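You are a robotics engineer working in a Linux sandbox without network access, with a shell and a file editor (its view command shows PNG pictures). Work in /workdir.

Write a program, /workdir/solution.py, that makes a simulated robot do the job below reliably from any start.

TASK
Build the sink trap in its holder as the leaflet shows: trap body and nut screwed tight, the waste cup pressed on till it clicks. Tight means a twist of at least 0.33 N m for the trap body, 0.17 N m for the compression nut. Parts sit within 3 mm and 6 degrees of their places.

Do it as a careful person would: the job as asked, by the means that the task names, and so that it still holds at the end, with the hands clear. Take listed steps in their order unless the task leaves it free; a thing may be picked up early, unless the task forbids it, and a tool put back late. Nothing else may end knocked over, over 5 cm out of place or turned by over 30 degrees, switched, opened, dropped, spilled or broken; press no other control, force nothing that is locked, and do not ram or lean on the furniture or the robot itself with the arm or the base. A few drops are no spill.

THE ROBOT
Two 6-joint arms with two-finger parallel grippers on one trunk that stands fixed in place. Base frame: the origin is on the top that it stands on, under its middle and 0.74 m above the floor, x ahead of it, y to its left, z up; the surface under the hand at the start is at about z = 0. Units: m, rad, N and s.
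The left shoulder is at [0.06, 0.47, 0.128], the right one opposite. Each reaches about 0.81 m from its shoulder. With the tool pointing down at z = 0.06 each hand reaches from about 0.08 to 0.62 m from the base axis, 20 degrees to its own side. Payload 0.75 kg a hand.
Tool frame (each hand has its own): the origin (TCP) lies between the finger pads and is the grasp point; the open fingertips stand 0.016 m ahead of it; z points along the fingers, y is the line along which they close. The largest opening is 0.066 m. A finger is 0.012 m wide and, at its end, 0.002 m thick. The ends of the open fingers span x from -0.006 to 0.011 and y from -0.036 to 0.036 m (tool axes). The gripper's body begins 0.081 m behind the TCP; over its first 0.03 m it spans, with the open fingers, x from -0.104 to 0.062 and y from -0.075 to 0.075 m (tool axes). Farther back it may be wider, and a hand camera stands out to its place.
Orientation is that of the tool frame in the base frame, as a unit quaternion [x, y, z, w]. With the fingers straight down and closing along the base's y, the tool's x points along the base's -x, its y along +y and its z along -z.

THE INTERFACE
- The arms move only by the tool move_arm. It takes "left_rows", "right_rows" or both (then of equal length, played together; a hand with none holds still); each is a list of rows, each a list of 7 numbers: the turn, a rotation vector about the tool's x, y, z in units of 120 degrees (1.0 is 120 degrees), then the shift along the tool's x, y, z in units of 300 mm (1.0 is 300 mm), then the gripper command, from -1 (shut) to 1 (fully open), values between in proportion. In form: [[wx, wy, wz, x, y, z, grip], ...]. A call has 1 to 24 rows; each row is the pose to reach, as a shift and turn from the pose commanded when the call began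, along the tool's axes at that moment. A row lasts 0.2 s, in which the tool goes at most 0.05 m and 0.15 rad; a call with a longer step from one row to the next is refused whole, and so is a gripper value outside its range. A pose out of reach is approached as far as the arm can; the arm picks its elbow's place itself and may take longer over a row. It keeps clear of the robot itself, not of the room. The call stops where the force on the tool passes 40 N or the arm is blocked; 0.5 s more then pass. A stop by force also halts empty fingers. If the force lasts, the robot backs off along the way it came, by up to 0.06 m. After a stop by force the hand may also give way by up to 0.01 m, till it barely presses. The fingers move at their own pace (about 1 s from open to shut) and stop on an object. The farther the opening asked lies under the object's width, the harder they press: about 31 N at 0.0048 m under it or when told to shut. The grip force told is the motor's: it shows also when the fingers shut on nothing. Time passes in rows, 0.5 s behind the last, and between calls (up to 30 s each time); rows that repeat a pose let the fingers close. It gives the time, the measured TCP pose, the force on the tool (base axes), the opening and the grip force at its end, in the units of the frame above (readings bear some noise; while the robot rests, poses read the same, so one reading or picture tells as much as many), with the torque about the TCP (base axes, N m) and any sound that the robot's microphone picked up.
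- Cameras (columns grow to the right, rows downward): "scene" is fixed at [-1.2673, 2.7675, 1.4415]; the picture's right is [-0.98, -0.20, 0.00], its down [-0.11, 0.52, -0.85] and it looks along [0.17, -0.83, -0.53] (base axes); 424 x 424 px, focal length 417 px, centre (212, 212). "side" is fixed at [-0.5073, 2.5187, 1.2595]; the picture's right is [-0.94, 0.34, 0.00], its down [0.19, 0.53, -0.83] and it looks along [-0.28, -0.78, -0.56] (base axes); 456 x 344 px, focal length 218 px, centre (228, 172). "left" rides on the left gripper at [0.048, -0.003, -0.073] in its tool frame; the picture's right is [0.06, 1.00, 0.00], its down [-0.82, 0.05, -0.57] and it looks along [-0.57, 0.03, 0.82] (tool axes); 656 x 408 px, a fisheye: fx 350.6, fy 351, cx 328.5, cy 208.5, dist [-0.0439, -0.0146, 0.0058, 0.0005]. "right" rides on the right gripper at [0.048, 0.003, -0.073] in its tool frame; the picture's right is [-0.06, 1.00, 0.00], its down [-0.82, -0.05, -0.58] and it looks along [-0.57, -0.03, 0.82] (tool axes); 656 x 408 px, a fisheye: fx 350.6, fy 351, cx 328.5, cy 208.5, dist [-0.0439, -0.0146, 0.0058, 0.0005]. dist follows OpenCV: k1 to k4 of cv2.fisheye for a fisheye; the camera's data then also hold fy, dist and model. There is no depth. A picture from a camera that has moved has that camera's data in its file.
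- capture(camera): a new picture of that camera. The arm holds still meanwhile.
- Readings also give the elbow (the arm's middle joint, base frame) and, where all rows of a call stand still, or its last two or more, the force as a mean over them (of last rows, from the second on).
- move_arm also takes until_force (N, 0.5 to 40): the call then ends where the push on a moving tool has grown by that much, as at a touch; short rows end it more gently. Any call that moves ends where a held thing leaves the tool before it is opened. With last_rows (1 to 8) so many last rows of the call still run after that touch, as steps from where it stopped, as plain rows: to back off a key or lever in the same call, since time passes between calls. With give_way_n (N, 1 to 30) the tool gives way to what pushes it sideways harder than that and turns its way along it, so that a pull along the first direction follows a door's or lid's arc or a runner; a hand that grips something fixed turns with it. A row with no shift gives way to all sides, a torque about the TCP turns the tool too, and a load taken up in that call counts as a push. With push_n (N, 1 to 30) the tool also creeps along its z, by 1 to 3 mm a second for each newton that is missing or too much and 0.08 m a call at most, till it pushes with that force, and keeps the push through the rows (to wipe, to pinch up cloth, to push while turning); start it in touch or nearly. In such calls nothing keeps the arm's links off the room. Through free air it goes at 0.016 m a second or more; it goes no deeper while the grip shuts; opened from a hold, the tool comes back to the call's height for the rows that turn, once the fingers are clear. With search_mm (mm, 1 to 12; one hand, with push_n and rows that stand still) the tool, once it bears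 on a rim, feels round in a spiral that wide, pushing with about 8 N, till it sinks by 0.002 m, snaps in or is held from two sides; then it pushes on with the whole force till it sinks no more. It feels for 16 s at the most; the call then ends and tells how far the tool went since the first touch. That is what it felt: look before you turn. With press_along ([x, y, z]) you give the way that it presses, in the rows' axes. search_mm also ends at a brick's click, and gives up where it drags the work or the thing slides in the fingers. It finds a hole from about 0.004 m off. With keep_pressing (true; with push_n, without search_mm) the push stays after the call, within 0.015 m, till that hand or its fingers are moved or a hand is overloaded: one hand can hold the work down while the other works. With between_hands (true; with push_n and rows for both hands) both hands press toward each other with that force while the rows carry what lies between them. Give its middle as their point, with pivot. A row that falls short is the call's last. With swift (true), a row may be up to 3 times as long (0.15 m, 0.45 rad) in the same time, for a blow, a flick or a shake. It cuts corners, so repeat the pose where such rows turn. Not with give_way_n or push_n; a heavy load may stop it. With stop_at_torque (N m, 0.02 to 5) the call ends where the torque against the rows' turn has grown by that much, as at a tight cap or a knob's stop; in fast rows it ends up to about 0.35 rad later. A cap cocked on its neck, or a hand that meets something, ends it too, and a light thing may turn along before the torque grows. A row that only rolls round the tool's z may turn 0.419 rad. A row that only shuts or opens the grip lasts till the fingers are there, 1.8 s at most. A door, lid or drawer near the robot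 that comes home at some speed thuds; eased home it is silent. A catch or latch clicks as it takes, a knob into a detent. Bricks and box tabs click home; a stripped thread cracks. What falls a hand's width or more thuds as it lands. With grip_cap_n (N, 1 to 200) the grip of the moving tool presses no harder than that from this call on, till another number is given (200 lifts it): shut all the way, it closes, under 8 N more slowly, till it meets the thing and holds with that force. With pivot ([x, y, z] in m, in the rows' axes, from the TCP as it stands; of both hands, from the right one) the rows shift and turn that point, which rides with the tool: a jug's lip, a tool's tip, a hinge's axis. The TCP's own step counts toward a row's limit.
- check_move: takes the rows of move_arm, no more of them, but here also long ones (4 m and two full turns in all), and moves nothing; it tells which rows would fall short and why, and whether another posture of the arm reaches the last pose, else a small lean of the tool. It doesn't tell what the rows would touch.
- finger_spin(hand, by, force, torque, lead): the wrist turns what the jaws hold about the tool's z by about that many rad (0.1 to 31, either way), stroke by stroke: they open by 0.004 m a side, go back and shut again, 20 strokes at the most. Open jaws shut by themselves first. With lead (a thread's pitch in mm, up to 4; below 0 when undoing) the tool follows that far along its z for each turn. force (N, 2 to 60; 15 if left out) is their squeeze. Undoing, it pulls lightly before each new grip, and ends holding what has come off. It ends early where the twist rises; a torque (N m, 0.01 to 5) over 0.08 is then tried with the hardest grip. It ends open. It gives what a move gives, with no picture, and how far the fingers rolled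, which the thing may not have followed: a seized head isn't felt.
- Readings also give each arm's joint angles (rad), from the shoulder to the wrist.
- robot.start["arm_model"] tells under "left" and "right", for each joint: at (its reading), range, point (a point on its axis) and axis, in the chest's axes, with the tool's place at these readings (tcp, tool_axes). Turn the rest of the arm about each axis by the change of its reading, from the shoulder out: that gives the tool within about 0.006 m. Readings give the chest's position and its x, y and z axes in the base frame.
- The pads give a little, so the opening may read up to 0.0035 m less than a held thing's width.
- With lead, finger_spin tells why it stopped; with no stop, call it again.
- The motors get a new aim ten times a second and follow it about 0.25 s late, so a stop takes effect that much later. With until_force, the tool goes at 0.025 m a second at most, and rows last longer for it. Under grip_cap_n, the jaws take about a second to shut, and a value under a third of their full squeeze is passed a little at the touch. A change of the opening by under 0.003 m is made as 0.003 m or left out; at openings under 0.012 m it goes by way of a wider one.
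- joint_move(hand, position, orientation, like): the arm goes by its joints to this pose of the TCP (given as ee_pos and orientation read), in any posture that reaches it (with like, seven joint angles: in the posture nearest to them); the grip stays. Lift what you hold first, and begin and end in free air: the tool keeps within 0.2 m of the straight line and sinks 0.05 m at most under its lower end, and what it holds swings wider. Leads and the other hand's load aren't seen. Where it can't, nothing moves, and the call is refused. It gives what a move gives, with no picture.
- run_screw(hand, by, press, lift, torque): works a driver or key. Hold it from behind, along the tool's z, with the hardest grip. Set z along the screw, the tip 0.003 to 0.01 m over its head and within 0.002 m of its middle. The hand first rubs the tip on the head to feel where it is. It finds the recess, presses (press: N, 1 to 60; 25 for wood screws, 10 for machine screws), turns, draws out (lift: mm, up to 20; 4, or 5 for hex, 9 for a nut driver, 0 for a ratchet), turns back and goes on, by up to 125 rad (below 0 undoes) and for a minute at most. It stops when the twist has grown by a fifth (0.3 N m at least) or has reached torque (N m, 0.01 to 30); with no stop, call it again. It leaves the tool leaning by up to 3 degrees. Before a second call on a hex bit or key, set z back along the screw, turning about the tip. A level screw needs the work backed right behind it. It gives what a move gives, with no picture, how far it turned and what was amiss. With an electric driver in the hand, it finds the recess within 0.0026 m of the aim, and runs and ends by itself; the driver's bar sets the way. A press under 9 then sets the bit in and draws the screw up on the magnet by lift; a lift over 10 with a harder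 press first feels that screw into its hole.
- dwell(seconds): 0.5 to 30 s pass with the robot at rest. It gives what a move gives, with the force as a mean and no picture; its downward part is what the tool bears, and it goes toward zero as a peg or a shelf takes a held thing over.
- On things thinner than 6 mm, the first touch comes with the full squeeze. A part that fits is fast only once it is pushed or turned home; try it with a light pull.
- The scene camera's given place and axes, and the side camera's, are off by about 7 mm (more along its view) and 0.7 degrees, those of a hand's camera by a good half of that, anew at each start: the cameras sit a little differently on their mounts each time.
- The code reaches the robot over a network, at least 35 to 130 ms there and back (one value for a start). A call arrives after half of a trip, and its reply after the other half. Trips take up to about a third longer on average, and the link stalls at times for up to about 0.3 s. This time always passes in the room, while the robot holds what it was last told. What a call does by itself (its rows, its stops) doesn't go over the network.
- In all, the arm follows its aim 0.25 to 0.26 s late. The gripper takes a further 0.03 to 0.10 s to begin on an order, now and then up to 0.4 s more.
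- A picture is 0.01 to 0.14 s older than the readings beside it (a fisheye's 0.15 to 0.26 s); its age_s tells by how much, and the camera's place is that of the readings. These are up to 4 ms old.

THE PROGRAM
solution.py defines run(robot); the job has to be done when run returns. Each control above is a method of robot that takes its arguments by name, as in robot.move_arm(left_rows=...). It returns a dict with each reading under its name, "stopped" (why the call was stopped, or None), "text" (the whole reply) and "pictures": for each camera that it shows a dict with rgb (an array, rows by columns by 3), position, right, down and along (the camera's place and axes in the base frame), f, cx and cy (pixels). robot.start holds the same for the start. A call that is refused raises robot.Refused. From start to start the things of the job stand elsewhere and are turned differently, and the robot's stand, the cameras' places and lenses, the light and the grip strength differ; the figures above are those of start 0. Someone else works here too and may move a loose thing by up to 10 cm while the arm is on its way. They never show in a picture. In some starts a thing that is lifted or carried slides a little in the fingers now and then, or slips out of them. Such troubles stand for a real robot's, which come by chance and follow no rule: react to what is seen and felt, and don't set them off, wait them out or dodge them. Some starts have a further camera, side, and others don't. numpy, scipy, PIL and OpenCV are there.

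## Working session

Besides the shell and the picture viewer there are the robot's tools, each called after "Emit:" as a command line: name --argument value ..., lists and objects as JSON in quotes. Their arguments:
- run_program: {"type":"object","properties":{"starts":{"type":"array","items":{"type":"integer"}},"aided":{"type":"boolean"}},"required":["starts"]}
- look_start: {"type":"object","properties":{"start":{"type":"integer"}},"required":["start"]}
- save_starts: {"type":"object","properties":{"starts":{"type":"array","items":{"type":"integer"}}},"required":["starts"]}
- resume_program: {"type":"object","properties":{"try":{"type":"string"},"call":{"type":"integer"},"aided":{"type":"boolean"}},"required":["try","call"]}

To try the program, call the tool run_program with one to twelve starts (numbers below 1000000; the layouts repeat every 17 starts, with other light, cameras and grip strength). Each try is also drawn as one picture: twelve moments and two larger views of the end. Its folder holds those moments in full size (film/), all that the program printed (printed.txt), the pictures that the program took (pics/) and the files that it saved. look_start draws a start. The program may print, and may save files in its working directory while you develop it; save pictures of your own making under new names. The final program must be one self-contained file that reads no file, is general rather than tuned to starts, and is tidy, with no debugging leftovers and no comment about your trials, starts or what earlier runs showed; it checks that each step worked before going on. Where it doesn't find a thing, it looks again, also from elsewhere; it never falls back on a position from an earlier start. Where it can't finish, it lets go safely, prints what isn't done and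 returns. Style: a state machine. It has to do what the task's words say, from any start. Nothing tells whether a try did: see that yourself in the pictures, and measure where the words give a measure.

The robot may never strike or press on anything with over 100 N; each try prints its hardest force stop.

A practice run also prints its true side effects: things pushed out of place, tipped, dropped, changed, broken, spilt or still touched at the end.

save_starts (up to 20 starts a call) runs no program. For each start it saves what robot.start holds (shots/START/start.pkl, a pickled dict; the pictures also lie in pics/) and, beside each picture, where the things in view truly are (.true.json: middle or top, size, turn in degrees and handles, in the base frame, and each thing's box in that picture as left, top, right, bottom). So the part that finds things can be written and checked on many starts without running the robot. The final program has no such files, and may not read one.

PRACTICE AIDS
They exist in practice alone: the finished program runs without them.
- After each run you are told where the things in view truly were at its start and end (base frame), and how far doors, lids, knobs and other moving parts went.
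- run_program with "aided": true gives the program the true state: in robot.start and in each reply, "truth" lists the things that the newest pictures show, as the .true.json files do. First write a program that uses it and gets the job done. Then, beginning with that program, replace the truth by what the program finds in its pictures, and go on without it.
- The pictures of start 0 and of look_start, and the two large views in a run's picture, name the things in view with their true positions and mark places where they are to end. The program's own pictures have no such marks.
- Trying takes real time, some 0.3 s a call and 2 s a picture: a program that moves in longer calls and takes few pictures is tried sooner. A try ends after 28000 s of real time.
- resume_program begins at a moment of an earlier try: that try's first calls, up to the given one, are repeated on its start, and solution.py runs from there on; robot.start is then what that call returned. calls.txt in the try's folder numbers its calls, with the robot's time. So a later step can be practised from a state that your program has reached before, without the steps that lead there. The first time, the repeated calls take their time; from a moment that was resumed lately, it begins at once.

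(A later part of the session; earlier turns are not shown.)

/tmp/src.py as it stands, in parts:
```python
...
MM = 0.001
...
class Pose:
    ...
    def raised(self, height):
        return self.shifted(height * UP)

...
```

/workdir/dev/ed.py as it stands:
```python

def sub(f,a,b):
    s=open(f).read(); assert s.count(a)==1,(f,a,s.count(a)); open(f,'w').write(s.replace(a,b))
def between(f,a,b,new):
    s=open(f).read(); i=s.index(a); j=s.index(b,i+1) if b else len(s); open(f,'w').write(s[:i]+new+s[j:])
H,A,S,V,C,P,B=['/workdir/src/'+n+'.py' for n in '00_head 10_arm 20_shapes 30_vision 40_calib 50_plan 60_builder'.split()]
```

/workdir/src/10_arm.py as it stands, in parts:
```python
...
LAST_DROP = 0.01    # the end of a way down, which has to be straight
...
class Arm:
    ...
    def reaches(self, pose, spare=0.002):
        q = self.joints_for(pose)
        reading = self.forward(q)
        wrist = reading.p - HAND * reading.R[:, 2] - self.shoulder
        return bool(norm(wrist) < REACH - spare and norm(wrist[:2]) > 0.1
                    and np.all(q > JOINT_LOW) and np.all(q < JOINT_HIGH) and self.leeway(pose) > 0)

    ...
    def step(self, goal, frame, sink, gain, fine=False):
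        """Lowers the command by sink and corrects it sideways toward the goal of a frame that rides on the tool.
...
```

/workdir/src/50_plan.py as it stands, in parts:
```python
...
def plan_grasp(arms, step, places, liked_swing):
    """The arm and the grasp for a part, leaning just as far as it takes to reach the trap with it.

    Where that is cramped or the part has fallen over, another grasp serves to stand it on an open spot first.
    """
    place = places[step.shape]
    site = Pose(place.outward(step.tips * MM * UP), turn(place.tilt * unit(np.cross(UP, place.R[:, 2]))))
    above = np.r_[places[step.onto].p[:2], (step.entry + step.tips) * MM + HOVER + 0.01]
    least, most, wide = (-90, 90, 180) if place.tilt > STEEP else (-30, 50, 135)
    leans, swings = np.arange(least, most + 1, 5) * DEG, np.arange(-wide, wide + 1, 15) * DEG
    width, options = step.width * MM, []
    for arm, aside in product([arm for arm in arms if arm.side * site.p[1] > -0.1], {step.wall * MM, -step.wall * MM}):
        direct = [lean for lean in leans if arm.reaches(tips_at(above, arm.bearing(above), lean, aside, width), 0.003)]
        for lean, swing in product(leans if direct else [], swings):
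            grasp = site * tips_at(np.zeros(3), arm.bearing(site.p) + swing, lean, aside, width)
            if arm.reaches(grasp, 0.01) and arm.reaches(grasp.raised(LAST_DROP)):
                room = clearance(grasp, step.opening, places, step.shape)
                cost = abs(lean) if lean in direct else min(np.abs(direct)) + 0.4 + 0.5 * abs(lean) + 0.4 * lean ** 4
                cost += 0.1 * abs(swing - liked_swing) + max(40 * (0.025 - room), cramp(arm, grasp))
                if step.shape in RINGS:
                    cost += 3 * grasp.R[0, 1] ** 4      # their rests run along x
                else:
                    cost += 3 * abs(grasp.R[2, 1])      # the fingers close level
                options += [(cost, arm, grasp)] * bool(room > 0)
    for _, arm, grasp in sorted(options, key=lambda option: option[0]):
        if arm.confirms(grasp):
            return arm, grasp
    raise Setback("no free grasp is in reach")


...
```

```bash
cd /workdir && cat src/00_head.py src/20_shapes.py
```

```text
"""Builds the sink trap in its holder, part by part, in the leaflet's order.

The hands' readings are off by several degrees, so the robot first calibrates
both arms on the things in front of it.  Each part then passes through the
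states of `Builder`: it is found, gripped, measured in the hand, set in its
place, screwed or pressed home, and checked in a new picture.

Lengths are in m and angles in rad, except in the tables of shapes (mm).
"""
from collections import Counter
from copy import copy
from dataclasses import dataclass
from itertools import product, takewhile

import cv2
import numpy as np
from scipy.optimize import least_squares
from scipy.spatial.transform import Rotation

MM = 0.001
DEG = np.pi / 180
UP = np.array([0.0, 0.0, 1.0])


class Setback(Exception):
    """A step did not work; the state machine decides how to go on."""


# ---------------------------------------------------------------- geometry

def turn(vector):
    return cv2.Rodrigues(np.asarray(vector, float))[0]


def turn_vector(matrix):
    return Rotation.from_matrix(matrix).as_rotvec()


def about_z(angle):
    return turn([0, 0, angle])


def about_y(angle):
    return turn([0, angle, 0])


def wrap(angle, period=2 * np.pi):
    return (angle + period / 2) % period - period / 2


def norm(vectors):
    return np.linalg.norm(vectors, axis=-1)


def apart(points, other):
    """The distance as seen from above."""
    return np.hypot(points[..., 0] - float(other[0]), points[..., 1] - float(other[1]))


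def unit(vectors):
    return vectors / (norm(vectors)[..., None] + 1e-12)


def heading(vector):
    return np.arctan2(vector[1], vector[0])


class Pose:
    """A frame with origin p and axes R (as columns)."""

    def __init__(self, p=(0, 0, 0), R=None):
        self.p = np.array(p, float)
        self.R = np.eye(3) if R is None else R

    def __mul__(self, other):
        return Pose(self.p + self.R @ other.p, self.R @ other.R)

    def inverse(self):
        return Pose(-self.p @ self.R, self.R.T)

    def outward(self, points):
        return points @ self.R.T + self.p

    def inward(self, points):
        return (points - self.p) @ self.R

    def shifted(self, shift):
        return Pose(self.p + shift, self.R)

    def raised(self, height):
        return self.shifted(height * UP)

    def nudged(self, twist):
        """Shifted by twist[:3] and turned about its origin by twist[3:]."""
        return Pose(self.p + twist[:3], turn(twist[3:]) @ self.R)

    def twist_from(self, other):
        return np.r_[self.p - other.p, turn_vector(self.R @ other.R.T)]

    def swung(self, angle, centre):
        """Turned about the vertical through centre."""
        R = about_z(angle)
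        return Pose(centre + R @ (self.p - centre), R @ self.R)

    @property
    def yaw(self):
        return heading(self.R[:, 0])

    @property
    def tilt(self):
        return np.arccos(np.clip(self.R[2, 2], -1, 1))


def hand_axes(yaw, lean):
    """Fingers down, then leaning toward the heading yaw, where the camera looks too."""
    return about_z(yaw) @ about_y(np.pi - lean)



# ------------------------------------------------------------------ shapes

RAY_STEPS = np.r_[np.arange(0.8, 10, 0.8), np.arange(10, 110, 1.6)] * MM


class Solid:
    """A section (r, z in mm, anticlockwise) swept round an axis, smoothly or in six flats.

    `edges` lists for points on its edges: the place, the direction and the two faces' normals.
    """

    def __init__(self, section, hexagonal=False, frame=Pose()):
        self.hexagonal, self.frame = hexagonal, frame
        section = np.array(section, float)
        raster = np.zeros((320, 180), np.uint8)
        cv2.fillPoly(raster, [np.round((section + [0, 1]) * 64).astype(np.int32)], 1, shift=4)
        self.raster = cv2.erode(raster, np.ones((3, 3), np.uint8), borderType=cv2.BORDER_REPLICATE)
        corners = np.insert(section, 1, 0, axis=1) * MM
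        runs = np.roll(corners, -1, axis=0) - corners
        normals = unit(np.cross([0, 1, 0], runs))
        edges = []
        for corner, run, before, after in zip(corners, runs, np.roll(normals, 1, axis=0), normals):
            if corner[0] == 0:
                continue
            sides = 6 if hexagonal else max(int(2.5 * corner[0] / MM), 16)
            half = np.tan(np.pi / sides)
            level = [[corner + [0, share * half * corner[0], 0], [0, 1, 0], before, after]
                     for share in (np.linspace(-0.8, 0.8, 10) if hexagonal else [0]) if before @ run < 0]
            count = int(abs(run[2]) / (3 * MM))
            upright = [[point + [0, half * point[0], 0], unit(run), after, about_z(2 * np.pi / sides) @ after]
                       for point in (corner + run * (index + 0.5) / count for index in range(count))]
            edges += [np.reshape(level + upright, (-1, 4, 3)) @ (frame.R @ about_z(2 * np.pi * side / sides)).T
                      for side in range(sides)]
        self.edges = np.vstack(edges)
        self.edges[:, 0] += frame.p

    def holds(self, points):
        points = self.frame.inward(points) * (4 / MM)
        radius = np.hypot(points[..., 0], points[..., 1])
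        if self.hexagonal:
            radius *= np.cos(wrap(np.arctan2(points[..., 1], points[..., 0]), 60 * DEG))
        rows = np.clip(points[..., 2] + 4.5, 0, self.raster.shape[0] - 1).astype(int)
        return self.raster[rows, np.minimum(radius + 0.5, self.raster.shape[1] - 1).astype(int)] > 0


@dataclass(eq=False)
class Shape:
    name: str
    tint: str           # the colour channel in which it stands out
    levels: tuple       # heights at which its foot usually stands, mm
    marks: list         # circles to search for: r (below 0 for a hole) and z, mm
    solids: list
    period: float = 0   # the turn after which it looks the same; 0 if round

    def __post_init__(self):
        self.edges = np.vstack([solid.edges for solid in self.solids])
        self.height = self.edges[:, 0, 2].max()
        self.radius = norm(self.edges[:, 0, :2]).max()
        self.middle = self.height / 2 * UP
        self.crown = self.marks[0][1] * MM * UP

    def resting(self, point, axes):
        """The pose with these axes in which the shape rests on level ground, with its middle over the point."""
        lowest = (self.solids[0].edges[:, 0] @ axes[2]).min()
        return Pose(point - axes @ self.middle * [1, 1, 0] - lowest * UP, axes)

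    def top(self, pose):
        return pose.outward(self.edges[:, 0])[:, 2].max()

    def hides(self, points, eye, steps=RAY_STEPS):
        rays = points[:, None] + unit(eye - points)[:, None] * steps[:, None]
        return np.any([solid.holds(rays).any(axis=1) for solid in self.solids], axis=0)

    def outline(self, eye):
        """Edge points seen from the eye, their directions, and the way in which the tint falls.

        Light parts show their shading; the others only stand out against what lies behind them.
        """
        points, along, first, second = self.edges.transpose(1, 0, 2)
        facing = [np.sum((eye - points) * normals, axis=1) > 0 for normals in (first, second)]
        contour = facing[0] != facing[1]
        drop = (first - second)[:, 2:]
        shaded = self.tint == "light"
        seen = contour | (facing[0] & (abs(drop[:, 0]) > 0.8) & shaded)
        seen[seen] = ~self.hides(points[seen], eye, RAY_STEPS if shaded else np.r_[RAY_STEPS, -RAY_STEPS])
        out = np.where(contour[:, None], first + second, (second - first) * drop)
        return points[seen], along[seen], out[seen]


def ring(inner, outer, top, bottom=0):
    return [(inner, bottom), (outer, bottom), (outer, top), (inner, top)]


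def washer(inner, outer, top, bevel=0.7):
    return [(inner, bevel), (inner + bevel, 0), (outer - bevel, 0), (outer, bevel),
            (outer, top - bevel), (outer - bevel, top), (inner + bevel, top), (inner, top - bevel)]


HOLDER = Shape("trap holder", "blue", (0,), [(40, 39), (40, 24), (-28, 39), (-26, 24)],
               [Solid([(25, 24), (38.2, 24), (38.2, 39), (26.9, 39), (25, 36)], hexagonal=True)], 60 * DEG)
BOWL = Shape("trap bowl", "light", (4,), [(24, 61), (-20.4, 61)],
             [Solid([(0, 15.8), (29, 15.8), (29, 45.3), (24, 45.3), (24, 60.7), (22.3, 62.4), (20.5, 61), (20.5, 18),
                     (0, 18)]),
              Solid(ring(0, 24.3, 16), hexagonal=True)], 60 * DEG)
CATCHER = Shape("sediment catcher", "green", (4,), [(19.2, 15), (19.2, 0), (6.3, 58.5)],
                [Solid([(0, 0), (19.2, 0), (19.2, 15), (17.1, 15), (17.1, 2), (2.5, 2), (2.5, 45), (6.3, 45),
                        (6.3, 58.5), (0, 58.5)])])
BOWL_SEAL = Shape("bowl seal", "dark", (12,), [(28.7, 2.5), (-24.1, 2.5)], [Solid(washer(24.5, 28.6, 5))])
BODY = Shape("trap body", "light", (4, 0), [(20.6, 67.2), (-16.45, 67.2)],
             [Solid([(25, 0), (29, 0), (29, 17.8), (25, 17.8), (25, 52), (20.6, 52), (20.6, 66.4), (18.6, 68),
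                     (16.5, 66.4), (16.5, 38), (13.5, 38), (13.5, 35), (20, 35), (20, 16), (25, 16)]),
              Solid([(13.5, 22), (16, 22), (16, 41), (17, 41), (17, 49), (13.5, 49)],
                    frame=Pose([0, 0, 36 * MM], about_y(90 * DEG)))], 360 * DEG)
PIPE = Shape("inlet pipe", "light", (4,), [(15.8, 72.8), (-13.4, 72.8)],
             [Solid([(13.6, 0), (16, 0), (16, 71.7), (14.8, 73), (13.6, 73)])])
PIPE_BAND = np.linspace(51 * UP, 62 * UP, 12) * MM
PIPE_SEAL = Shape("pipe seal", "red", (12,), [(20.8, 4), (-16.4, 4)], [Solid(washer(16.8, 20.5, 8))])
THRUST_RING = Shape("thrust ring", "blue", (12,), [(20.6, 2.5), (-16.6, 2.5)], [Solid(washer(16.8, 20.5, 5))])
NUT = Shape("compression nut", "light", (4, 0), [(25.5, 27), (-16.65, 27)],
            [Solid([(21, 0), (26.2, 0), (26.1, 25.5), (24.5, 27.5), (16.8, 27.5), (17.3, 25), (21, 25)])])
CUP = Shape("waste cup", "light", (4,), [(29.4, 38.5), (-12, 21)],
            [Solid([(16.5, 0), (20, 0), (20, 16.3), (28.6, 16.3), (28.6, 36), (29.5, 38.4), (28.6, 39), (26.2, 38.7),
                    (24.9, 37), (24.9, 21), (11.8, 21), (11.8, 16.3), (16.5, 16.3)])])
STRAINER = Shape("strainer basket", "light", (4,), [(24, 15), (-21.6, 15), (6.4, 30.5)],
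                 [Solid([(0, 0), (24, 0), (24, 14.6), (22.2, 14.6), (22.2, 2), (2.5, 2), (2.5, 19), (6.5, 19),
                         (6.4, 30.3), (0, 31)])])
SHAPES = [HOLDER, BOWL, CATCHER, BOWL_SEAL, BODY, PIPE, PIPE_SEAL, THRUST_RING, NUT, CUP, STRAINER]
RINGS = [BOWL_SEAL, PIPE_SEAL, THRUST_RING]
RIMS = [HOLDER, BOWL, BODY, PIPE, CUP]      # the shapes that take others up, from the lowest


class Fingers:
    """The fingers as their hand's camera sees them, in the tool's frame (mm, y from the pad outward)."""

    CORNERS = np.array([(-33, 8.8, -71), (-19.75, 5.1, -35), (-1.18, -0.12, 15.9), (8.57, -0.13, 15.9),
                        (8.57, 2.1, 15.9), (14.14, 14.4, -12), (17.5, 21, -26), (25, 30, -28), (25, 90, -30),
                        (25, 90, -71)])
    tint = "dark"

    def __init__(self, gap):
        self.sides = [(self.CORNERS * MM + [0, gap / 2, 0]) * [1, side, 1] for side in (1, -1)]

    def borders(self):
        return [np.vstack([np.linspace(a, b, 8) for a, b in zip(corners, np.roll(corners, -1, axis=0))])
                for corners in self.sides]

    def outline(self, eye):
        edges = []
        for corners in self.sides:
            middle = corners[1:6].mean(axis=0)
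            for first, count in ((1, 25), (2, 10), (4, 20)):
                start, end = corners[first:first + 2]
                edges += [(point, unit(end - start), point - middle)
                          for point in np.linspace(start, end, count + 2)[1:-1]]
        return np.array(edges).transpose(1, 0, 2)
```

```bash
cd /workdir && cat src/60_builder.py | head -330
```

```text
# ----------------------------------------------------------- state machine

RETRY_SHIFTS = np.array([(0, 0, 0), (0, 0, 0), (2.5, 0, 0), (-2.5, 0, 0), (0, 2.5, 0), (0, -2.5, 0)]) * MM
RETRY_SWINGS = np.array([-60, 0, 60]) * DEG
PITCH = 3 * MM
NOTCH = 1.2 * DEG
OPEN_RANGE = 0.42   # the distance from the shoulder at which the hand can lean any way
PATIENCE = 8        # visits to one state with one part


class Builder:
    """Each state is a method that returns the next state's name or raises a Setback."""

    def __init__(self, robot):
        self.robot = robot
        self.arms = [Arm(robot, name) for name in ("left", "right")]
        self.viewer = None      # the arm that has last measured the trap
        self.places = {}        # where each thing was last seen
        self.spots = []         # level places where parts have stood
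        self.home = None        # where the holder stood at first
        self.done = 0           # steps of the leaflet
        self.visits = Counter()     # to each state in this step
        self.snug = self.fastened = False
        self.held = None        # the part in the tool's frame
        self.goal = None        # the part as it meets the rim

    def run(self, state="survey"):
        while state:
            self.visits[state] += 1
            try:
                state = getattr(self, state)() if self.visits[state] <= PATIENCE else "give_up"
            except (Setback, self.robot.Refused) as setback:
                print(f"{self.step.shape.name}, {state}: {setback}")
                state = None if state == "give_up" else "recover"
        if self.done < len(STEPS):
            print("Not done:", ", ".join(step.shape.name for step in STEPS[self.done:]))

    @property
    def step(self):
        return STEPS[min(self.done, len(STEPS) - 1)]

    @property
    def stack(self):
        return [HOLDER] + [step.shape for step in STEPS[:self.done]]

    @property
    def trap(self):
        """The places of the holder and of all that is set in it."""
        return {shape: place for shape, place in self.places.items() if apart(place.p, self.places[HOLDER].p) < 0.02}

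    @property
    def rim(self):
        return [shape for shape in RIMS if shape in self.trap][-1]

    @property
    def load(self):
        """Points of the held part, in the tool's frame."""
        return self.held.outward(self.step.shape.edges[::9, 0]) if self.held else np.zeros((0, 3))

    def on_axis(self, height):
        return np.r_[self.places[HOLDER].p[:2], height * MM]

    # Moving and looking.

    def travel(self, goal, rest=2):
        carried = self.step.shape if self.held else None
        self.arm.go(*plan_way(self.arm, goal, self.places, carried, self.load), goal, rest=rest)

    def park(self):
        self.travel(Pose([0.3, self.arm.side * 0.37, 0.2], hand_axes(-self.arm.side * 0.5, 0)), rest=0)

    def use(self, arm):
        if arm is not self.arm:
            self.park()
            self.arm = arm

    def nearest(self, point):
        return min(self.arms, key=lambda arm: norm(point - arm.shoulder))

    def take_over(self, arm):
        """Lets an arm that comes to work on the trap see it for itself, as the two calibrations differ a little."""
        self.use(arm)
        if self.viewer is not arm:
            self.view_trap()
        if not self.viewer and self.visits["find_trap"] < 3:
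            raise Setback("the holder is not where it was")

    def view_trap(self):
        """Looks at the trap from two sides and takes its axis from its highest rim."""
        trap, rim = self.trap, self.rim
        views = self.look_at(trap[rim].p + rim.crown, 0.17)
        found = pin_down(views, rim, trap[rim], 6, 7, neighbours(rim, trap[rim], trap))
        tr('axis', round(found.support, 2), found.count, (found.pose.p - trap[rim].p) / MM, round(wrap(found.pose.yaw - trap[rim].yaw, 60 * DEG) / DEG))
        self.viewer = self.arm if found.support > 0.35 else None
        if self.viewer:
            self.move_trap(found.pose.p - trap[rim].p)
            self.places[rim] = found.pose
        return views

    def move_trap(self, shift):
        for shape, place in self.trap.items():
            self.places[shape] = place.shifted(shift * [1, 1, 0])

    def look_at(self, point, distance, close_up=True):
        views = []
        for swing in (-28, 28):
            pose = plan_view(self.arm, point, distance, swing + 7 * (self.visits["recover"] % 3), self.places)
            if pose:
                self.travel(pose)
                views.append(self.arm.look(close_up))
        return views

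    def holding(self):
        return self.held is not None and self.arm.gap > 0.3 * self.step.width * MM

    def upright_at(self, point):
        """The held part standing at the point, turned so that the wrist is straight."""
        return Pose(point, about_z(self.arm.bearing(point) + np.pi / 2 - heading(self.held.R[1])))

    def put_down(self, elsewhere=False):
        """Puts the held part back, or on an open spot: upright, or else lying across the arm for a better grip."""
        arm, step, old = self.arm, self.step, self.places[self.step.shape]
        spots = sorted(self.spots, key=lambda spot: abs(apart(spot, arm.shoulder) - OPEN_RANGE))
        swings = sorted(np.arange(-165, 166, 15) * DEG, key=abs)
        places = [self.upright_at(spot).swung(swing, spot) for spot, swing in product(spots, swings)]
        others = np.array([place.p for place in self.places.values() if place is not old])
        spots.sort(key=lambda spot: -apart(others, spot).min())
        places += [step.shape.resting(spot, about_z(arm.bearing(spot) + side - heading(old.R[:, 2])) @ old.R)
                   for spot, side in product(spots, (-110 * DEG, 110 * DEG))]
        for place in places + [old] if elsewhere else [old] + places:
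            pose = place * self.held.inverse()
            if arm.reaches(pose, 0.01) and clearance(pose, step.opening, self.places, step.shape, self.load) > 0.005:
                break
        tr('putdown', place.p / MM)
        self.travel(arm.within_reach(pose.raised(HOVER)))
        self.measure()
        if arm.lower(place, self.held) > 6 * MM:
            raise Setback("something is in the way")
        arm.grip(step.opening)
        self.places[step.shape], self.held = place, None
        arm.lift(0.008)
        arm.rise(step.shape.top(place) - pose.outward(FINGERTIPS)[2] + HOVER)
        arm.opening = WIDEST

    def close(self, width, squeeze):
        self.arm.grip(0, squeeze)
        if abs(self.arm.gap / MM - width + 1) > min(3.5, width / 2):
            raise Setback("the fingers did not close on it")

    def measure(self):
        """Looks at the part in the hand."""
        if not self.holding():
            raise Setback("the hand is empty")
        view, hand = self.arm.look(), self.arm.pose.inverse()
        screens = [(shape, hand * self.places[shape]) for shape in self.stack]
        found = find_in_hand(view, self.step.shape, self.held, screens)
        tr('held', self.arm.gap, round(found.support, 2), found.pose.twist_from(self.held) / doubt(1, 1, 1, 1))
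        if found.support > 0.35 and found.count > 35:
            self.held = found.pose
        return view

    def sight(self):
        """Measures the part in the hand and the rim under it in one picture."""
        step, view = self.step, self.measure()
        place, rim = self.places[step.onto], self.on_axis(step.entry)
        screens = [(shape, self.places[shape]) for shape in self.stack if shape is not step.onto]
        found = seek([view], step.onto, place, 4, 0, screens=screens + [(step.shape, self.arm.pose * self.held)])
        ray, shift = unit(rim - view.camera.p), found.pose.p - place.p
        shift -= ray * (shift @ ray)
        tr('target', round(found.support, 2), found.count, shift / MM)
        if found.support > 0.5 and found.count > 45:
            self.goal = Pose(rim + shift, self.goal.R)
        return view

    @property
    def miss(self):
        return (self.arm.pose * self.held).p - self.goal.p

    @property
    def headroom(self):
        """The height of the tool at which the fingertips are clear of the trap."""
        return max(self.step.entry * MM, self.step.rest * MM + self.step.shape.height) + FINGERTIPS[2] + HOVER

    def straddle(self, height, opening, sweeps, yaw=None):
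        """Brings the fingers over the trap; returns their pose at that height (mm) on its axis, and a free sweep."""
        self.take_over(plan_stroke(self.arms, self.on_axis(height), self.places, sweeps, yaw)[0])
        arm, pose, sweep = plan_stroke([self.arm], self.on_axis(height), self.places, sweeps, yaw)
        tr('straddle', arm.name, round(180 - pose.tilt / DEG), round(sweep / DEG), round(arm.joints_for(pose)[5] / DEG))
        over = arm.within_reach(pose.raised(self.headroom - pose.p[2]))
        arm.opening = opening
        self.travel(over, rest=1)
        arm.settle(over)
        return pose, sweep

    def withdraw(self):
        """Lifts the open fingers clear of the trap."""
        arm = self.arm
        arm.lift(0.02)
        arm.rise(max(self.headroom - arm.pose.p[2], 0.005))
        arm.opening = WIDEST

    def back_off(self):
        """Opens the hand and takes it up from wherever it is."""
        arm = self.arm
        arm.ease_off()
        arm.grip(max(arm.opening, self.step.opening))
        arm.rise(0.04)
        arm.opening = WIDEST

    def resume(self):
        """The state in which to go on with an empty hand."""
        return "inspect" if self.step.shape in self.trap else "locate"

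    # The states.

    def survey(self):
        """Looks over the table with both hands and calibrates them."""
        for arm in self.arms:
            arm.go(survey_poses(arm)[0])
        views = []
        for arm in self.arms:
            for pose in survey_poses(arm):
                arm.go(pose, rest=2)
                views.append(arm.look(close_up=False))
            spots, scores = max((search([view], HOLDER, TABLE_MIDDLE, 0.3, 0, 2 * MM) for view in views[-2:]),
                                key=lambda result: result[1].max())
            holder = spots[np.argmax(scores)] + HOLDER.crown
            for swing, least_lean, distance in ((-50, 0, 0.2), (0, 25, 0.27), (50, 0, 0.2), (0, -15, 0.17)):
                poses = [arm.aimed_at(holder, distance, arm.bearing(holder) + swing * DEG, lean * DEG)
                         for lean in range(least_lean, 50, 5)]
                poses = [pose.raised(max(0.12 - pose.p[2], 0)) for pose in poses]
                for pose in [pose for pose in poses if arm.reaches(pose, 0.005)][:1]:
                    arm.go(pose, rest=2)
                    views.append(arm.look(close_up=False))
            self.arm = arm
            self.park()
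        self.places = calibrate(self.arms, views)
        self.spots, self.home = level_spots(self.places), self.places[HOLDER].p
        return "locate"

    def locate(self):
        """Takes a close look at where the next part was last seen."""
        shape = self.step.shape
        if shape not in self.places:
            return "search"
        place = self.places[shape]
        self.take_over(self.nearest(place.p))
        views = self.look_at(place.outward(shape.middle), 0.18)
        found = find_closely(views, shape, self.places)
        tr('locate', round(found.support, 2), found.count, found.pose.twist_from(place) / doubt(1, 1, 1, 1), round(found.pose.yaw / DEG))
        if found.support < (0.45 if shape in RINGS else 0.35):
            return "search"
        self.places[shape] = found.pose
        return "pick"

    def search(self):
        """Looks for a missing part all over the table, and round its last place in case it has fallen over."""
        shape = self.step.shape
        last = self.places.pop(shape, Pose(TABLE_MIDDLE)).p
        views = []
        for arm in sorted(self.arms, key=lambda arm: norm(last - arm.shoulder)):
            self.use(arm)
            for pose in survey_poses(arm):
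                if clearance(pose, WIDEST, self.places) > HOVER:
                    self.travel(pose)
                    views.append(arm.look(close_up=False))
            views += self.look_at(last, 0.25, close_up=False)
            fits = [find(views, shape, TABLE_MIDDLE, TABLE_SPAN, self.places, (0, 4, 12, 25))]
            if not fits[0] or self.visits["pick"] or self.visits["search"] > 1:
                fits += [find_fallen(views, shape, last + tile, 0.08, self.places)
                         for tile in lattice(0.15, 0.15, 0, step=0.15)]
            found = best_of(fits)
            tr('search', [f and round(float(f.support), 2) for f in fits], found and (found.pose.p / MM, round(found.pose.tilt / DEG)))
            if found:
                self.places[shape] = found.pose
                return "locate"
        return "give_up"

    def find_trap(self):
        """Looks where the holder stands now, with all that is built in it."""
        trap, last = self.trap, self.places[self.rim].p
        loose = {shape: place for shape, place in self.places.items() if shape not in trap}
        self.use(self.nearest(last))
        self.viewer = None
        views = self.look_at(last + self.rim.crown, 0.25)
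        for rim in [shape for shape in reversed(RIMS) if shape in trap]:
            found = find(views, rim, last, 0.15, loose, [trap[rim].p[2] / MM])
            tr('trap', rim.name, found and (round(found.support, 2), (found.pose.p - trap[rim].p) / MM))
            if found and found.support > 0.38:
                self.move_trap(found.pose.p - trap[rim].p)
                self.places[rim] = found.pose
                return self.resume()
        raise Setback("the holder is not in sight")

    def fetch(self):
        """Takes hold of the bowl and draws the holder nearer by it, as the arms are unsteady at full stretch."""
        bowl = STEPS[0]
        pose, _ = self.straddle(bowl.seat + bowl.tips, WIDEST, (0,))
        arm = self.arm
        if arm.descend(pose) > 4 * MM:
            raise Setback("the fingers met something")
        self.close(bowl.width, bowl.squeeze)
        pose = arm.pose
        for shift in plan_drag(self.arms, self.on_axis(0), self.home):
            arm.step(pose.shifted(shift), Pose(), 0.5 * MM * (arm.push < 4), 0.8)
        tr('fetched', (arm.pose.p - pose.p) / MM, arm.read("wrist_force"))
        self.move_trap(arm.pose.p - pose.p)
        arm.ease_off()
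        arm.grip(WIDEST)
        self.withdraw()
        return "inspect"

    def pick(self):
        """Takes a last look at the part from just over it, grips it and lifts it."""
        step, shape = self.step, self.step.shape
        arm, grasp = plan_grasp(self.arms, step, self.places, RETRY_SWINGS[self.visits["pick"] % len(RETRY_SWINGS)])
        self.take_over(arm)
        rise = shape.top(self.places[shape]) - grasp.outward(FINGERTIPS)[2] + HOVER
        self.travel(arm.within_reach(grasp.shifted(grasp.R[:, 2] * rise / grasp.R[2, 2])))
        views = [arm.look()]
        found = seek(views, shape, self.places[shape], 5, 0)
        if found.support < 0.45:
            found = seek(views, shape, self.places[shape], 8, 6)
        shift = found.pose.p - self.places[shape].p
        tr('pick', arm.name, 'lean', round(180 - grasp.tilt / DEG), round(found.support, 2), found.count, shift / MM)
        if found.support < 0.37:
            raise Setback("it is no longer there")
```

```bash
cd /workdir && cat src/60_builder.py | tail -n +331
```

```text
        grasp, place = grasp.shifted(shift), self.places[shape].shifted(shift)
        arm.opening = step.opening
        arm.go(arm.within_reach(grasp.raised(rise - 0.005)))
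        if arm.descend(grasp) > 5 * MM:
            raise Setback("the fingers met something")
        self.close(step.width, step.squeeze)
        self.held = arm.pose.inverse() * place
        self.snug = self.fastened = False
        arm.lift(0.008, self.held)
        arm.rise(HOVER, rest=2)
        self.measure()
        return "carry"

    def carry(self):
        """Brings the part over the trap, upright, and the bowl with its flats along the holder's."""
        step, arm = self.step, self.arm
        self.goal = self.upright_at(self.on_axis(step.entry))
        if step.shape is BOWL:
            self.goal = self.goal.swung(wrap(self.places[HOLDER].yaw - self.goal.yaw, BOWL.period), self.goal.p)
        if not arm.reaches(self.goal.raised(HOVER + 0.005) * self.held.inverse(), 0):
            return "regrip"
        self.travel(self.goal.raised(HOVER + 0.01) * self.held.inverse(), rest=0)
        arm.go(self.goal.raised(HOVER) * self.held.inverse(), rest=1)
        return "align"

    def regrip(self):
        """Puts the part down on an open spot, where it can be gripped in a better way."""
        self.put_down(elsewhere=True)
        return "locate"

    def align(self):
        """Makes sure that the trap is still there and the part upright, and sets it straight over the rim."""
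        step, arm, view = self.step, self.arm, self.sight()
        if not stand_there([view], self.trap, [(step.shape, arm.pose * self.held)]) and not self.visits["find_trap"]:
            self.put_down()
            return "find_trap"
        if (arm.pose * self.held).tilt > 4 * DEG and self.visits["carry"] < 4:
            return "carry"
        if step.wall:
            return "centre"
        shift = RETRY_SHIFTS[self.visits["insert"] % len(RETRY_SHIFTS)]
        self.goal = self.goal.shifted(about_z(arm.bearing(self.goal.p)) @ shift)
        arm.settle(self.goal.raised(max(self.miss[2], 0.008)), self.held)
        return "insert"

    def centre(self):
        """Centres a ring on the rim, as low as can be with the fingertips still clear of it."""
        arm = self.arm
        for attempt in range(5):
            depth = self.held.inward(TIP_CORNERS)[:, 2].min()
            arm.lower(self.goal.raised(2 * MM), self.held, stride=2.5 * MM, exact=True, until=MM)
            arm.settle(self.goal.raised(self.miss[2]), self.held, within=0.5 * MM)
            arm.lower(self.goal.raised(MM - depth), self.held, stride=MM, exact=True, until=MM)
            self.sight()
            spare = arm.pose.outward(TIP_CORNERS)[:, 2].min() - self.goal.p[2]
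            tr('miss', self.miss / MM, round(spare / MM, 1), arm.push)
            if norm(self.miss[:2]) < (1 + 0.3 * attempt) * MM and 0.5 * MM < spare < 4 * MM:
                return "release"
            arm.lift(2 * MM - self.miss[2], self.held)
        raise Setback("it does not come over the rim")

    def insert(self):
        """Lowers the part into its place, twisting it to and fro if it sticks."""
        step, arm = self.step, self.arm
        rest = self.goal.raised((step.rest - step.entry) * MM)
        for listener in self.arms:
            listener.clicks = 0
        arm.lower(self.goal.raised(MM), self.held, stride=2.5 * MM)
        left = arm.lower(rest, self.held, gain=0.25)
        for angle in (5, -5, 10, -10, 15, -15):
            if left < 3 * MM:
                break
            for _ in range(4):
                arm.step(Pose((arm.pose * self.held).p, about_z(angle * DEG) @ rest.R), self.held, 0, 0.35)
            left = arm.lower(Pose(rest.p, about_z((arm.pose * self.held).yaw)), self.held, gain=0.25)
            tr('twist', angle, round(left / MM, 1))
        self.measure()
        part = arm.pose * self.held
        tr('miss', (part.p - rest.p) / MM, round(part.tilt / DEG))
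        if part.p[2] > rest.p[2] + 3.5 * MM or part.tilt > 10 * DEG:
            raise Setback("it missed the rim")
        return "release"

    def release(self):
        self.arm.grip(self.step.opening)
        self.held = None
        self.places[self.step.shape] = Pose(self.on_axis(self.step.rest), self.goal.R)
        self.withdraw()
        return "inspect"

    def inspect(self):
        """Looks whether the part sits in its place, and decides what it still needs."""
        step, shape = self.step, self.step.shape
        views = self.view_trap()
        seat = Pose(self.on_axis(step.seat), about_z(self.places[shape].yaw))
        screens = [(other, self.places[other]) for other in self.stack]
        found = pin_down(views, shape, seat.raised(4 * MM), 4, 8, screens)
        off = found.pose.p - seat.p
        tr('inspect', round(found.support, 2), found.count, off / MM, round(found.pose.yaw / DEG))
        seen = found.support > (0.38 if shape in RINGS else 0.3) and norm(off[:2]) < 5 * MM
        seated = seen and off[2] < 3 * MM
        if shape in RINGS:
            hung = find_hanging(views, shape, self.on_axis(step.entry - 6), screens)
            tr('hung', round(hung.support, 2), round(hung.pose.tilt / DEG)) if hung.support > .35 else 0
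            top = shape.top(hung.pose)
            hangs = hung.support > max(found.support, 0.45) and top > seat.p[2] + shape.height + 5 * MM
            if hangs and top > (step.entry + 2) * MM:
                self.places[shape] = hung.pose
                return "unhook"
            if hangs or (seen and not seated):
                return "press"
        if not seen:
            return "search" if self.visits["find_trap"] else "find_trap"
        self.places[shape] = Pose(seat.p + off * UP, about_z(found.pose.yaw))
        if step.torque and not self.snug:
            return "screw"
        if step.torque and seated and not self.fastened:
            return "tighten"
        if shape is CUP and not self.fastened:
            return "press"
        if not seated:
            self.snug = self.fastened = False
            raise Setback("it is not home")
        far = apart(seat.p, self.nearest(seat.p).shoulder) > FULL_RANGE
        if far and self.rim is BOWL and self.visits["fetch"] < 2:
            return "fetch"
        self.done += 1
        self.visits.clear()
        return "locate" if self.done < len(STEPS) else "finish"

    def unhook(self):
        """With one fingertip, pushes the high side of a ring that hangs on the rim outward, then presses on it."""
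        step, ring = self.step, self.places[self.step.shape]
        outward, neck = -unit(ring.R[:, 2] * [1, 1, 0]), -step.shape.marks[1][0] * MM
        inside = (ring.outward(step.shape.height * UP) - self.on_axis(0)) @ outward + neck * np.cos(ring.tilt) - 0.011
        gap = 0.036 if step.onto is BOWL else 0     # astride the catcher's stem
        pose, _ = self.straddle(step.entry, gap, (0,), heading(outward) + 90 * DEG)
        arm, tip = self.arm, Pose(TIP_CORNERS.mean(axis=0) + [0, np.sign(outward @ pose.R[:, 1]) * gap / 2, 0])
        axis = Pose(self.on_axis(step.entry + 1.5 + 5 * abs(pose.R[2, 0])), pose.R)
        over = axis.shifted(inside * outward).raised(0.025)
        arm.go(arm.within_reach(over * tip.inverse()))
        arm.descend(axis.shifted(inside * outward) * tip.inverse())
        for radius in np.r_[np.arange(inside, neck - 3 * MM, 4 * MM), neck - 2 * MM, neck - 6 * MM]:
            arm.settle(axis.shifted(radius * outward), tip)
        arm.lift(0.011, tip)
        edge = axis.shifted((neck - 1.3 * MM) * outward)
        arm.settle(edge.raised(0.011), tip, within=0.6 * MM)
        arm.lower(edge, tip, stride=2 * MM, exact=True)
        self.withdraw()
        return "inspect"

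    def screw(self):
        """Runs the part down its thread in strokes till it is snug, resting on it so that the trap is not lifted."""
        step, foot = self.step, self.places[self.step.shape].p[2]
        pose, sweep = self.straddle(foot / MM + step.tips + 4, step.opening, (144, 96))
        arm, way = self.arm, max(foot - step.seat * MM, 0)
        arm.descend(pose)
        for sunk in np.arange(0, way + 1.5 * PITCH, PITCH * sweep / (2 * np.pi)):
            arm.settle(pose.raised(-min(sunk, way)))
            start = arm.backward(arm.command)[5]
            self.close(step.width, 18)
            arm.ease_off(6)
            stopped = arm.roll(sweep, pace=6 * DEG, stop_at_torque=0.12)
            tr('stroke', (arm.pose.p - pose.raised(-min(sunk, way)).p) / MM, round(arm.joints[5] / DEG), arm.push, arm.read("wrist_torque")[2], arm.gap)
            arm.opening = step.opening
            arm.ease_off()
            arm.grip(step.opening)
            if stopped:
                break
            arm.roll(arm.sense * (start - arm.backward(arm.command)[5]))
        self.snug = True
        self.withdraw()
        return "inspect"

    def tighten(self):
        """Turns the part on by degrees with the hardest grip, bearing down so that the holder stays put."""
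        step, place = self.step, self.places[self.step.shape]
        width, height = step.ledge
        outlet = place.yaw if step.shape.period else None
        pose, sweep = self.straddle(step.seat + height, WIDEST, (45, 30), outlet)
        arm, twists = self.arm, [0.0, 0.0]
        if arm.descend(pose) > 4 * MM:
            raise Setback("the fingers met something")
        self.close(width, 200)
        tr('hard', arm.read("grasp_force"), arm.gap, (arm.pose.p - pose.p) / MM)
        arm.bear_down(step.press)
        while min(twists[-2:]) < step.torque and len(twists) * NOTCH < sweep:
            arm.roll(NOTCH if twists[-1] < step.torque else 0)
            twists.append(arm.read("wrist_torque")[2])
            tr('tighten', 0, 0, '%d/%d' % (100 * twists[-1], arm.push))
        tr('turned', (arm.pose.twist_from(pose) / doubt(1, 1, 1, 1))[[0, 1, 2, 5]], arm.gap, arm.read("wrist_force"))
        self.fastened = self.snug = min(twists[-2:]) >= step.torque
        arm.ease_off()
        arm.grip(WIDEST)
        self.withdraw()
        if not self.fastened:
            raise Setback("it is not tight yet")
        return "inspect"

    def press(self):
        """Presses the part home with the fingertips; the cup has to click."""
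        step = self.step
        gap, height = step.ledge
        pose, _ = self.straddle(step.seat + height, gap * MM, (0,))
        self.arm.descend(pose, exact=False)
        if not any(arm.clicks for arm in self.arms):
            self.arm.bear_down(step.press)
        tr('press', (self.arm.pose.p - pose.p) / MM, self.arm.read("wrist_force"))
        self.fastened = any(arm.clicks for arm in self.arms) or step.shape is not CUP
        self.arm.ease_off()
        self.withdraw()
        if not self.fastened:
            raise Setback("it did not click")
        return "inspect"

    def recover(self):
        """Gets the hand clear after a setback and takes the step up again where it stands."""
        arm, shape = self.arm, self.step.shape
        if not self.places:
            return "survey"
        if self.holding():
            for _ in range(6):
                if clearance(arm.pose, arm.gap, self.places, shape, self.load) < 0.012:
                    arm.lift(0.012, self.held)
            self.measure()
            return "carry"
        if self.held:
            self.places[shape], self.held = Pose((arm.pose * self.held).p * [1, 1, 0]), None
            if shape in self.trap:
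                self.places[shape] = Pose(self.on_axis(self.step.rest))
        self.back_off()
        return self.resume() if self.viewer else "find_trap"

    def give_up(self):
        """Puts back what the hand holds."""
        if self.holding():
            self.put_down()
        self.back_off()
        self.park()

    def finish(self):
        self.park()
        print("The sink trap is built.")


def run(robot):
    Builder(robot).run()
```

```bash
cd /workdir/dev && cat > e2.py <<'EOF'
from ed import *
sub(P, """            if arm.reaches(grasp, 0.01) and arm.reaches(grasp.raised(LAST_DROP)):
""", """            if not step.wall:
                grasp = grasp.raised(8 * MM * abs(grasp.R[2, 1]))       # keeps the lower finger off the ground
            if arm.reaches(grasp, 0.01) and arm.reaches(grasp.raised(LAST_DROP)):
""")
EOF
python3 e2.py && cd .. && ./mk.py from=063:1076_6locate stop=7locate && cat src/10_arm.py
```

```text
resume /workdir/runs/063_start153/ck/1076_6locate.pkl

# -------------------------------------------------------------------- arms

UPPER_ARM = np.array([0.0595, 0.0, 0.3])
FOREARM = 0.3
HAND = 0.1998
REACH = 0.601
WIDEST = 0.066
JOINT_LOW = np.array([-2.9, -0.9, 0.25, -2.9, 0.25, -2.85])
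JOINT_HIGH = np.array([2.9, 1.19, 3.0, 2.9, 2.05, 2.85])
JOINT_DRAG = np.array([0.07, 0.55, 0.25, 0.1, 0.07, 0.07]) * DEG     # how far friction keeps a joint behind
SHOULDER_SLIP = 1.1 * DEG
STIFFNESS = 250     # N m per rad, of shoulder and elbow
TOUCH = 9.0         # N; a push that friction alone does not explain
LAST_DROP = 0.01    # the end of a way down, which has to be straight
FINGERTIPS = np.array([0, 0, 0.016])
TIP_CORNERS = np.array([(-1.2, 0, 15.9), (8.6, 0, 15.9)]) * MM
FINGER_POINTS = np.array([(x, side * y, z) for side in (1, -1) for x, y, z in (
    (4, 2, 16), (14, 14, -12), (-11, 4, -12), (24, 35, -35), (-20, 6, -35), (24, 42, -60))]) * MM
HAND_POINTS = np.array([(x, y, z) for x in (-104, -70, -35, 0, 30, 62) for y in (-75, -38, 0, 38, 75)
                        for z in (-81, -125)] + [(55, y, -68) for y in (-20, 20)]
                       + [(x, 0, z) for x in (-45, 45) for z in (-160, -200)]) * MM


def stated_camera(picture):
    return Pose(picture["position"], turn(turn_vector(np.c_[picture["right"], picture["down"], picture["along"]])))


class Arm:
    """One arm.  Poses going in and out are true ones; `errors` links them to the readings.

    errors holds the joints' zeros, the twist of the arm's foot and that of the camera's mount.
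    """

    SPREAD = np.r_[np.array([1.5, 1, 1, 3, 3, 3]) * DEG, [9 * MM] * 3, [0.3 * DEG] * 3,
                   [0.2 * MM] * 3, [0.2 * DEG] * 3]

    def __init__(self, robot, name):
        self.robot = robot
        self.name = name
        model = robot.start["arm_model"][name]
        self.shoulder = np.add(model["point"][1], robot.start["chest position"])
        self.sense = np.sign(model["axis"][0][2])
        self.side = np.sign(self.shoulder[1])
        self.errors = np.zeros(18)
        self.reply = robot.start
        self.command = self.reading
        self.drag = np.zeros(6)
        self.opening = WIDEST
        self.clicks = 0
        self.stated_mount = self.reading.inverse() * stated_camera(robot.start["pictures"][name])
        self.seen_mount = self.stated_mount

    def read(self, what):
        return np.array(self.reply[f"{self.name}_{what}"], float)

    @property
    def reading(self):
        return Pose(self.read("ee_pos"), Rotation.from_quat(self.read("orientation")).as_matrix())

    @property
    def joints(self):
        return np.delete(self.read("joint angles"), 2)

    @property
    def gap(self):
        return float(self.read("finger_gap"))

    @property
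    def pose(self):
        return self.true_pose(self.reading, self.joints, self.errors)

    @property
    def mount(self):
        return self.mount_for(self.errors)

    def mount_for(self, errors):
        return Pose().nudged(errors[12:]) * self.seen_mount

    def forward(self, q):
        upper = about_z(self.sense * q[0]) @ about_y(q[1])
        fore = upper @ about_y(q[2])
        hand = fore @ about_z(self.sense * q[3]) @ about_y(q[4]) @ about_z(self.sense * q[5])
        return Pose(self.shoulder + upper @ UPPER_ARM + FOREARM * fore[:, 2] + HAND * hand[:, 2], hand)

    def backward(self, pose):
        """Joint angles for a pose; the arm is stretched toward one that is too far."""
        wrist = pose.p - HAND * pose.R[:, 2] - self.shoulder
        upper, crank = norm(UPPER_ARM), np.arctan2(UPPER_ARM[0], UPPER_ARM[2])
        cosine = (wrist @ wrist - upper ** 2 - FOREARM ** 2) / (2 * upper * FOREARM)
        bend = np.arccos(np.clip(cosine, -1, 0.99))
        lift = (np.arctan2(norm(wrist[:2]), wrist[2]) - crank
                - np.arctan2(FOREARM * np.sin(bend), upper + FOREARM * np.cos(bend)))
        rest = (about_z(heading(wrist)) @ about_y(lift + bend + crank)).T @ pose.R
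        return np.array([self.sense * heading(wrist), lift, bend + crank,
                         self.sense * heading(rest[:, 2]), np.arccos(np.clip(rest[2, 2], -1, 1)),
                         self.sense * np.arctan2(rest[2, 1], -rest[2, 0])])

    def foot(self, errors):
        return Pose(self.shoulder).nudged(errors[6:12]) * Pose(-self.shoulder)

    def true_pose(self, reading, joints, errors):
        slip = self.forward(joints + errors[:6]).twist_from(self.forward(joints))
        return self.foot(errors) * reading.nudged(slip)

    def joints_for(self, pose):
        return self.backward(self.foot(self.errors).inverse() * pose) - self.errors[:6]

    def reading_for(self, pose):
        return self.forward(self.joints_for(pose))

    def bearing(self, point):
        return heading(point - self.shoulder)

    def leeway(self, pose):
        """How far the hand is from meeting the arm's foot, and the elbow from standing out sideways over it."""
        q = self.joints_for(pose)
        overhang = self.side * UPPER_ARM[2] * np.sin(q[1]) * np.sin(self.sense * q[0])
        points = pose.outward(np.vstack([HAND_POINTS, FINGER_POINTS])) - self.shoulder
        return min(0.11 - overhang, np.maximum(norm(points[:, :2]), points[:, 2]).min() - 0.08)

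    def reaches(self, pose, spare=0.002):
        q = self.joints_for(pose)
        reading = self.forward(q)
        wrist = reading.p - HAND * reading.R[:, 2] - self.shoulder
        return bool(norm(wrist) < REACH - spare and norm(wrist[:2]) > 0.1
                    and np.all(q > JOINT_LOW) and np.all(q < JOINT_HIGH) and self.leeway(pose) > 0)

    def leanings(self, pose):
        """Those leanings of the pose about the fingertips that are in reach, the least first."""
        tips = Pose(pose.outward(FINGERTIPS), about_z(self.bearing(pose.p)))
        return filter(self.reaches, (tips * Pose(R=about_y(lean * DEG)) * tips.inverse() * pose
                                     for lean in sorted(range(-30, 31), key=abs)))

    def confirms(self, pose):
        """Asks the robot about a pose near the arm's own foot, with a little to spare."""
        if self.leeway(pose) > 0.04:
            return True
        nearer = self.reading_for(pose.shifted(0.006 * unit(self.shoulder - pose.p)))
        return "body" not in self.robot.check_move(**self.rows([nearer]))["text"]

    def within_reach(self, pose):
        return next(filter(self.confirms, self.leanings(pose)), pose)

    def rows(self, commands):
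        steps = [self.command.inverse() * command for command in commands]
        grip = np.clip(2 * self.opening / WIDEST - 1, -1, 1)
        return {f"{self.name}_rows": [np.r_[turn_vector(step.R) / (120 * DEG), step.p / 0.3, grip].tolist()
                                      for step in steps]}

    def play(self, commands, **options):
        """Runs commanded poses as rows; returns why the arm stopped, or None."""
        for first in range(0, len(commands), 24):
            batch = commands[first:first + 24]
            self.reply = self.robot.move_arm(**self.rows(batch), **options)
            text, short = self.reply["text"], self.reading.twist_from(batch[-1])
            self.clicks += "snap" in text or "click" in text
            if self.reply["stopped"] or ("out of reach" in text and norm(short[:3]) + 0.1 * norm(short[3:]) > 0.02):
                self.command, self.drag = self.reading, np.zeros(6)
                return self.reply["stopped"] or "out of reach"
            for change in np.diff([self.backward(command) for command in [self.command] + batch], axis=0):
                self.drag = np.clip(self.drag + change, -JOINT_DRAG, JOINT_DRAG)
            self.command = batch[-1]
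        return None

    def path(self, start, end, stride):
        """Readings from one to another, with all joints turning evenly."""
        first, last = self.backward(start), self.backward(end)
        probes = [self.forward(q) for q in np.linspace(first, last, 9)]
        twists = np.array([after.twist_from(before) for before, after in zip(probes, probes[1:])])
        count = int(8 * max(norm(twists[:, :3]).max() / stride, norm(twists[:, 3:]).max() / 0.135)) + 1
        return [self.forward(q) for q in np.linspace(first, last, count + 1)[1:]]

    def between(self, start, end):
        """Poses on the way from one to another."""
        readings = self.path(self.reading_for(start), self.reading_for(end), 0.02)
        return [self.true_pose(reading, self.backward(reading), self.errors) for reading in readings]

    def go(self, *poses, stride=0.035, rest=0):
        """Moves through free air by way of the poses."""
        commands = [self.command]
        for pose in poses:
            commands += self.path(commands[-1], self.reading_for(pose), stride)
        stopped = self.play(commands[1:] + commands[-1:] * rest)
        if stopped:
            raise Setback(stopped)

    def rise(self, height, rest=0):
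        poses = map(self.pose.raised, np.linspace(0, height, int(height / 0.012) + 2)[1:])
        self.go(*map(self.within_reach, poses), rest=rest)

    def aimed_at(self, point, distance, yaw, lean):
        """The pose from which the camera has the point in the middle of its picture."""
        axes, mount = hand_axes(yaw, lean), self.mount
        return Pose(point - axes @ (mount.p + distance * mount.R[:, 2]), axes)

    def slopes(self, frame):
        """The twist of a frame that rides on the tool, for a turn of each joint."""
        q = self.joints
        return np.array([(self.forward(q + nudge) * frame).twist_from(self.forward(q) * frame)
                         for nudge in 1e-5 * np.eye(6)]) / 1e-5

    def bend(self, change):
        """Changes the commanded joint angles."""
        stopped = self.play(self.path(self.command, self.forward(self.backward(self.command) + change), 0.035))
        if stopped:
            raise Setback(stopped)

    def step(self, goal, frame, sink, gain, fine=False):
        """Lowers the command by sink and corrects it sideways toward the goal of a frame that rides on the tool.

        The shoulder sticks and slips by millimetres, so fine steps leave it at rest where the elbow can stand in.
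        """
        twist = goal.twist_from(self.pose * frame) * gain * np.array([1, 1, 0, 0.6, 0.6, 1])
        twist[2] = -sink
        q, weights = self.joints, np.array([1, 1, 1, 0.03, 0.03, 0.1])
        fine = fine and q[1] + q[2] < 135 * DEG
        slopes = np.diag([1, not fine, 1, 1, 1, 1]) @ self.slopes(frame) * weights
        change = np.linalg.solve(slopes @ slopes.T + 1e-6 * np.eye(6), slopes @ (twist * weights))
        slack = (np.sign(change) * JOINT_DRAG - self.drag) * np.minimum(abs(change) / (0.1 * DEG), 1)
        if fine:
            slack[1] = -self.drag[1]
        self.bend(change + slack)
        return (self.pose * frame).p - goal.p

    @property
    def push(self):
        return self.read("wrist_force")[2]

    def lower(self, goal, frame=Pose(), stride=3 * MM, gain=0.6, exact=False, until=0.5 * MM):
        """Sinks stepwise to the goal; returns the height left where it is held up before."""
        heights = [(self.pose * frame).p[2] - goal.p[2]]
        while heights[-1] > until and self.push < TOUCH:
            fine = exact and heights[-1] < SHOULDER_SLIP * norm(goal.p - self.shoulder)
            heights.append(self.step(goal, frame, np.clip(0.6 * heights[-1], 0.7 * MM, stride), gain, fine)[2])
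            if len(heights) > 12 and heights[-12] - heights[-1] < 0.5 * MM:
                break
        return heights[-1]

    def descend(self, goal, exact=True):
        """Lowers the empty hand to the goal, leaning on the way where the reach asks for it."""
        for height in np.arange(LAST_DROP, self.pose.p[2] - goal.p[2], LAST_DROP)[::-1]:
            self.lower(self.within_reach(goal.raised(height + 0.004)).raised(-0.004), stride=5 * MM, until=0.004)
        return self.lower(goal, stride=4 * MM, exact=exact)

    def settle(self, goal, frame=Pose(), within=1.2 * MM):
        """Makes up the last millimetres to the goal."""
        miss = (self.pose * frame).p - goal.p
        for _ in range(10):
            if (norm(miss[:2]) > within or abs(miss[2]) > 1.2 * MM) and (self.push < TOUCH or miss[2] < 0):
                miss = self.step(goal, frame, 0.6 * miss[2], 0.5, fine=True)

    def lift(self, height, frame=Pose()):
        """Rises stepwise as far as the reach allows, so that the joints' friction does not drag the hand aside."""
        goal = (self.pose * frame).raised(height)
        for _ in range(40):
            if self.step(goal, frame, -2.5 * MM, 0.7)[2] >= 0 or not self.reaches(self.pose.raised(0.006), 0):
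                break

    def bear_down(self, force):
        """Adds to the joints' torques till the hand presses straight down with the force, sinks in or hears a click."""
        depth, clicks = self.pose.p[2] - 0.012, self.clicks
        for _ in range(25):
            if self.push < force and self.pose.p[2] > depth and self.clicks == clicks:
                self.bend(-2 * self.slopes(Pose())[:, 2] / STIFFNESS)

    def ease_off(self, force=0):
        """Takes the command to where the hand stands, or so far under it that the hand rests with the force."""
        q = self.backward(self.reading) - force * self.slopes(Pose())[:, 2] / STIFFNESS
        self.play(self.path(self.command, self.forward(q), 0.02))

    def roll(self, angle, pace=20 * DEG, **options):
        """Rolls the wrist alone; above 0 is clockwise as seen from over it."""
        angles = np.linspace(0, angle, int(abs(angle) / pace - 0.01) + 2)[1:]
        return self.play([self.command * Pose(R=about_z(part)) for part in angles], **options)

    def grip(self, opening, force=200):
        self.opening = opening
        self.play([self.command] * 2, grip_cap_n=force)

    def look(self, close_up=True):
        return View(self, self.robot.capture(camera=self.name)["pictures"][self.name], close_up)
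```

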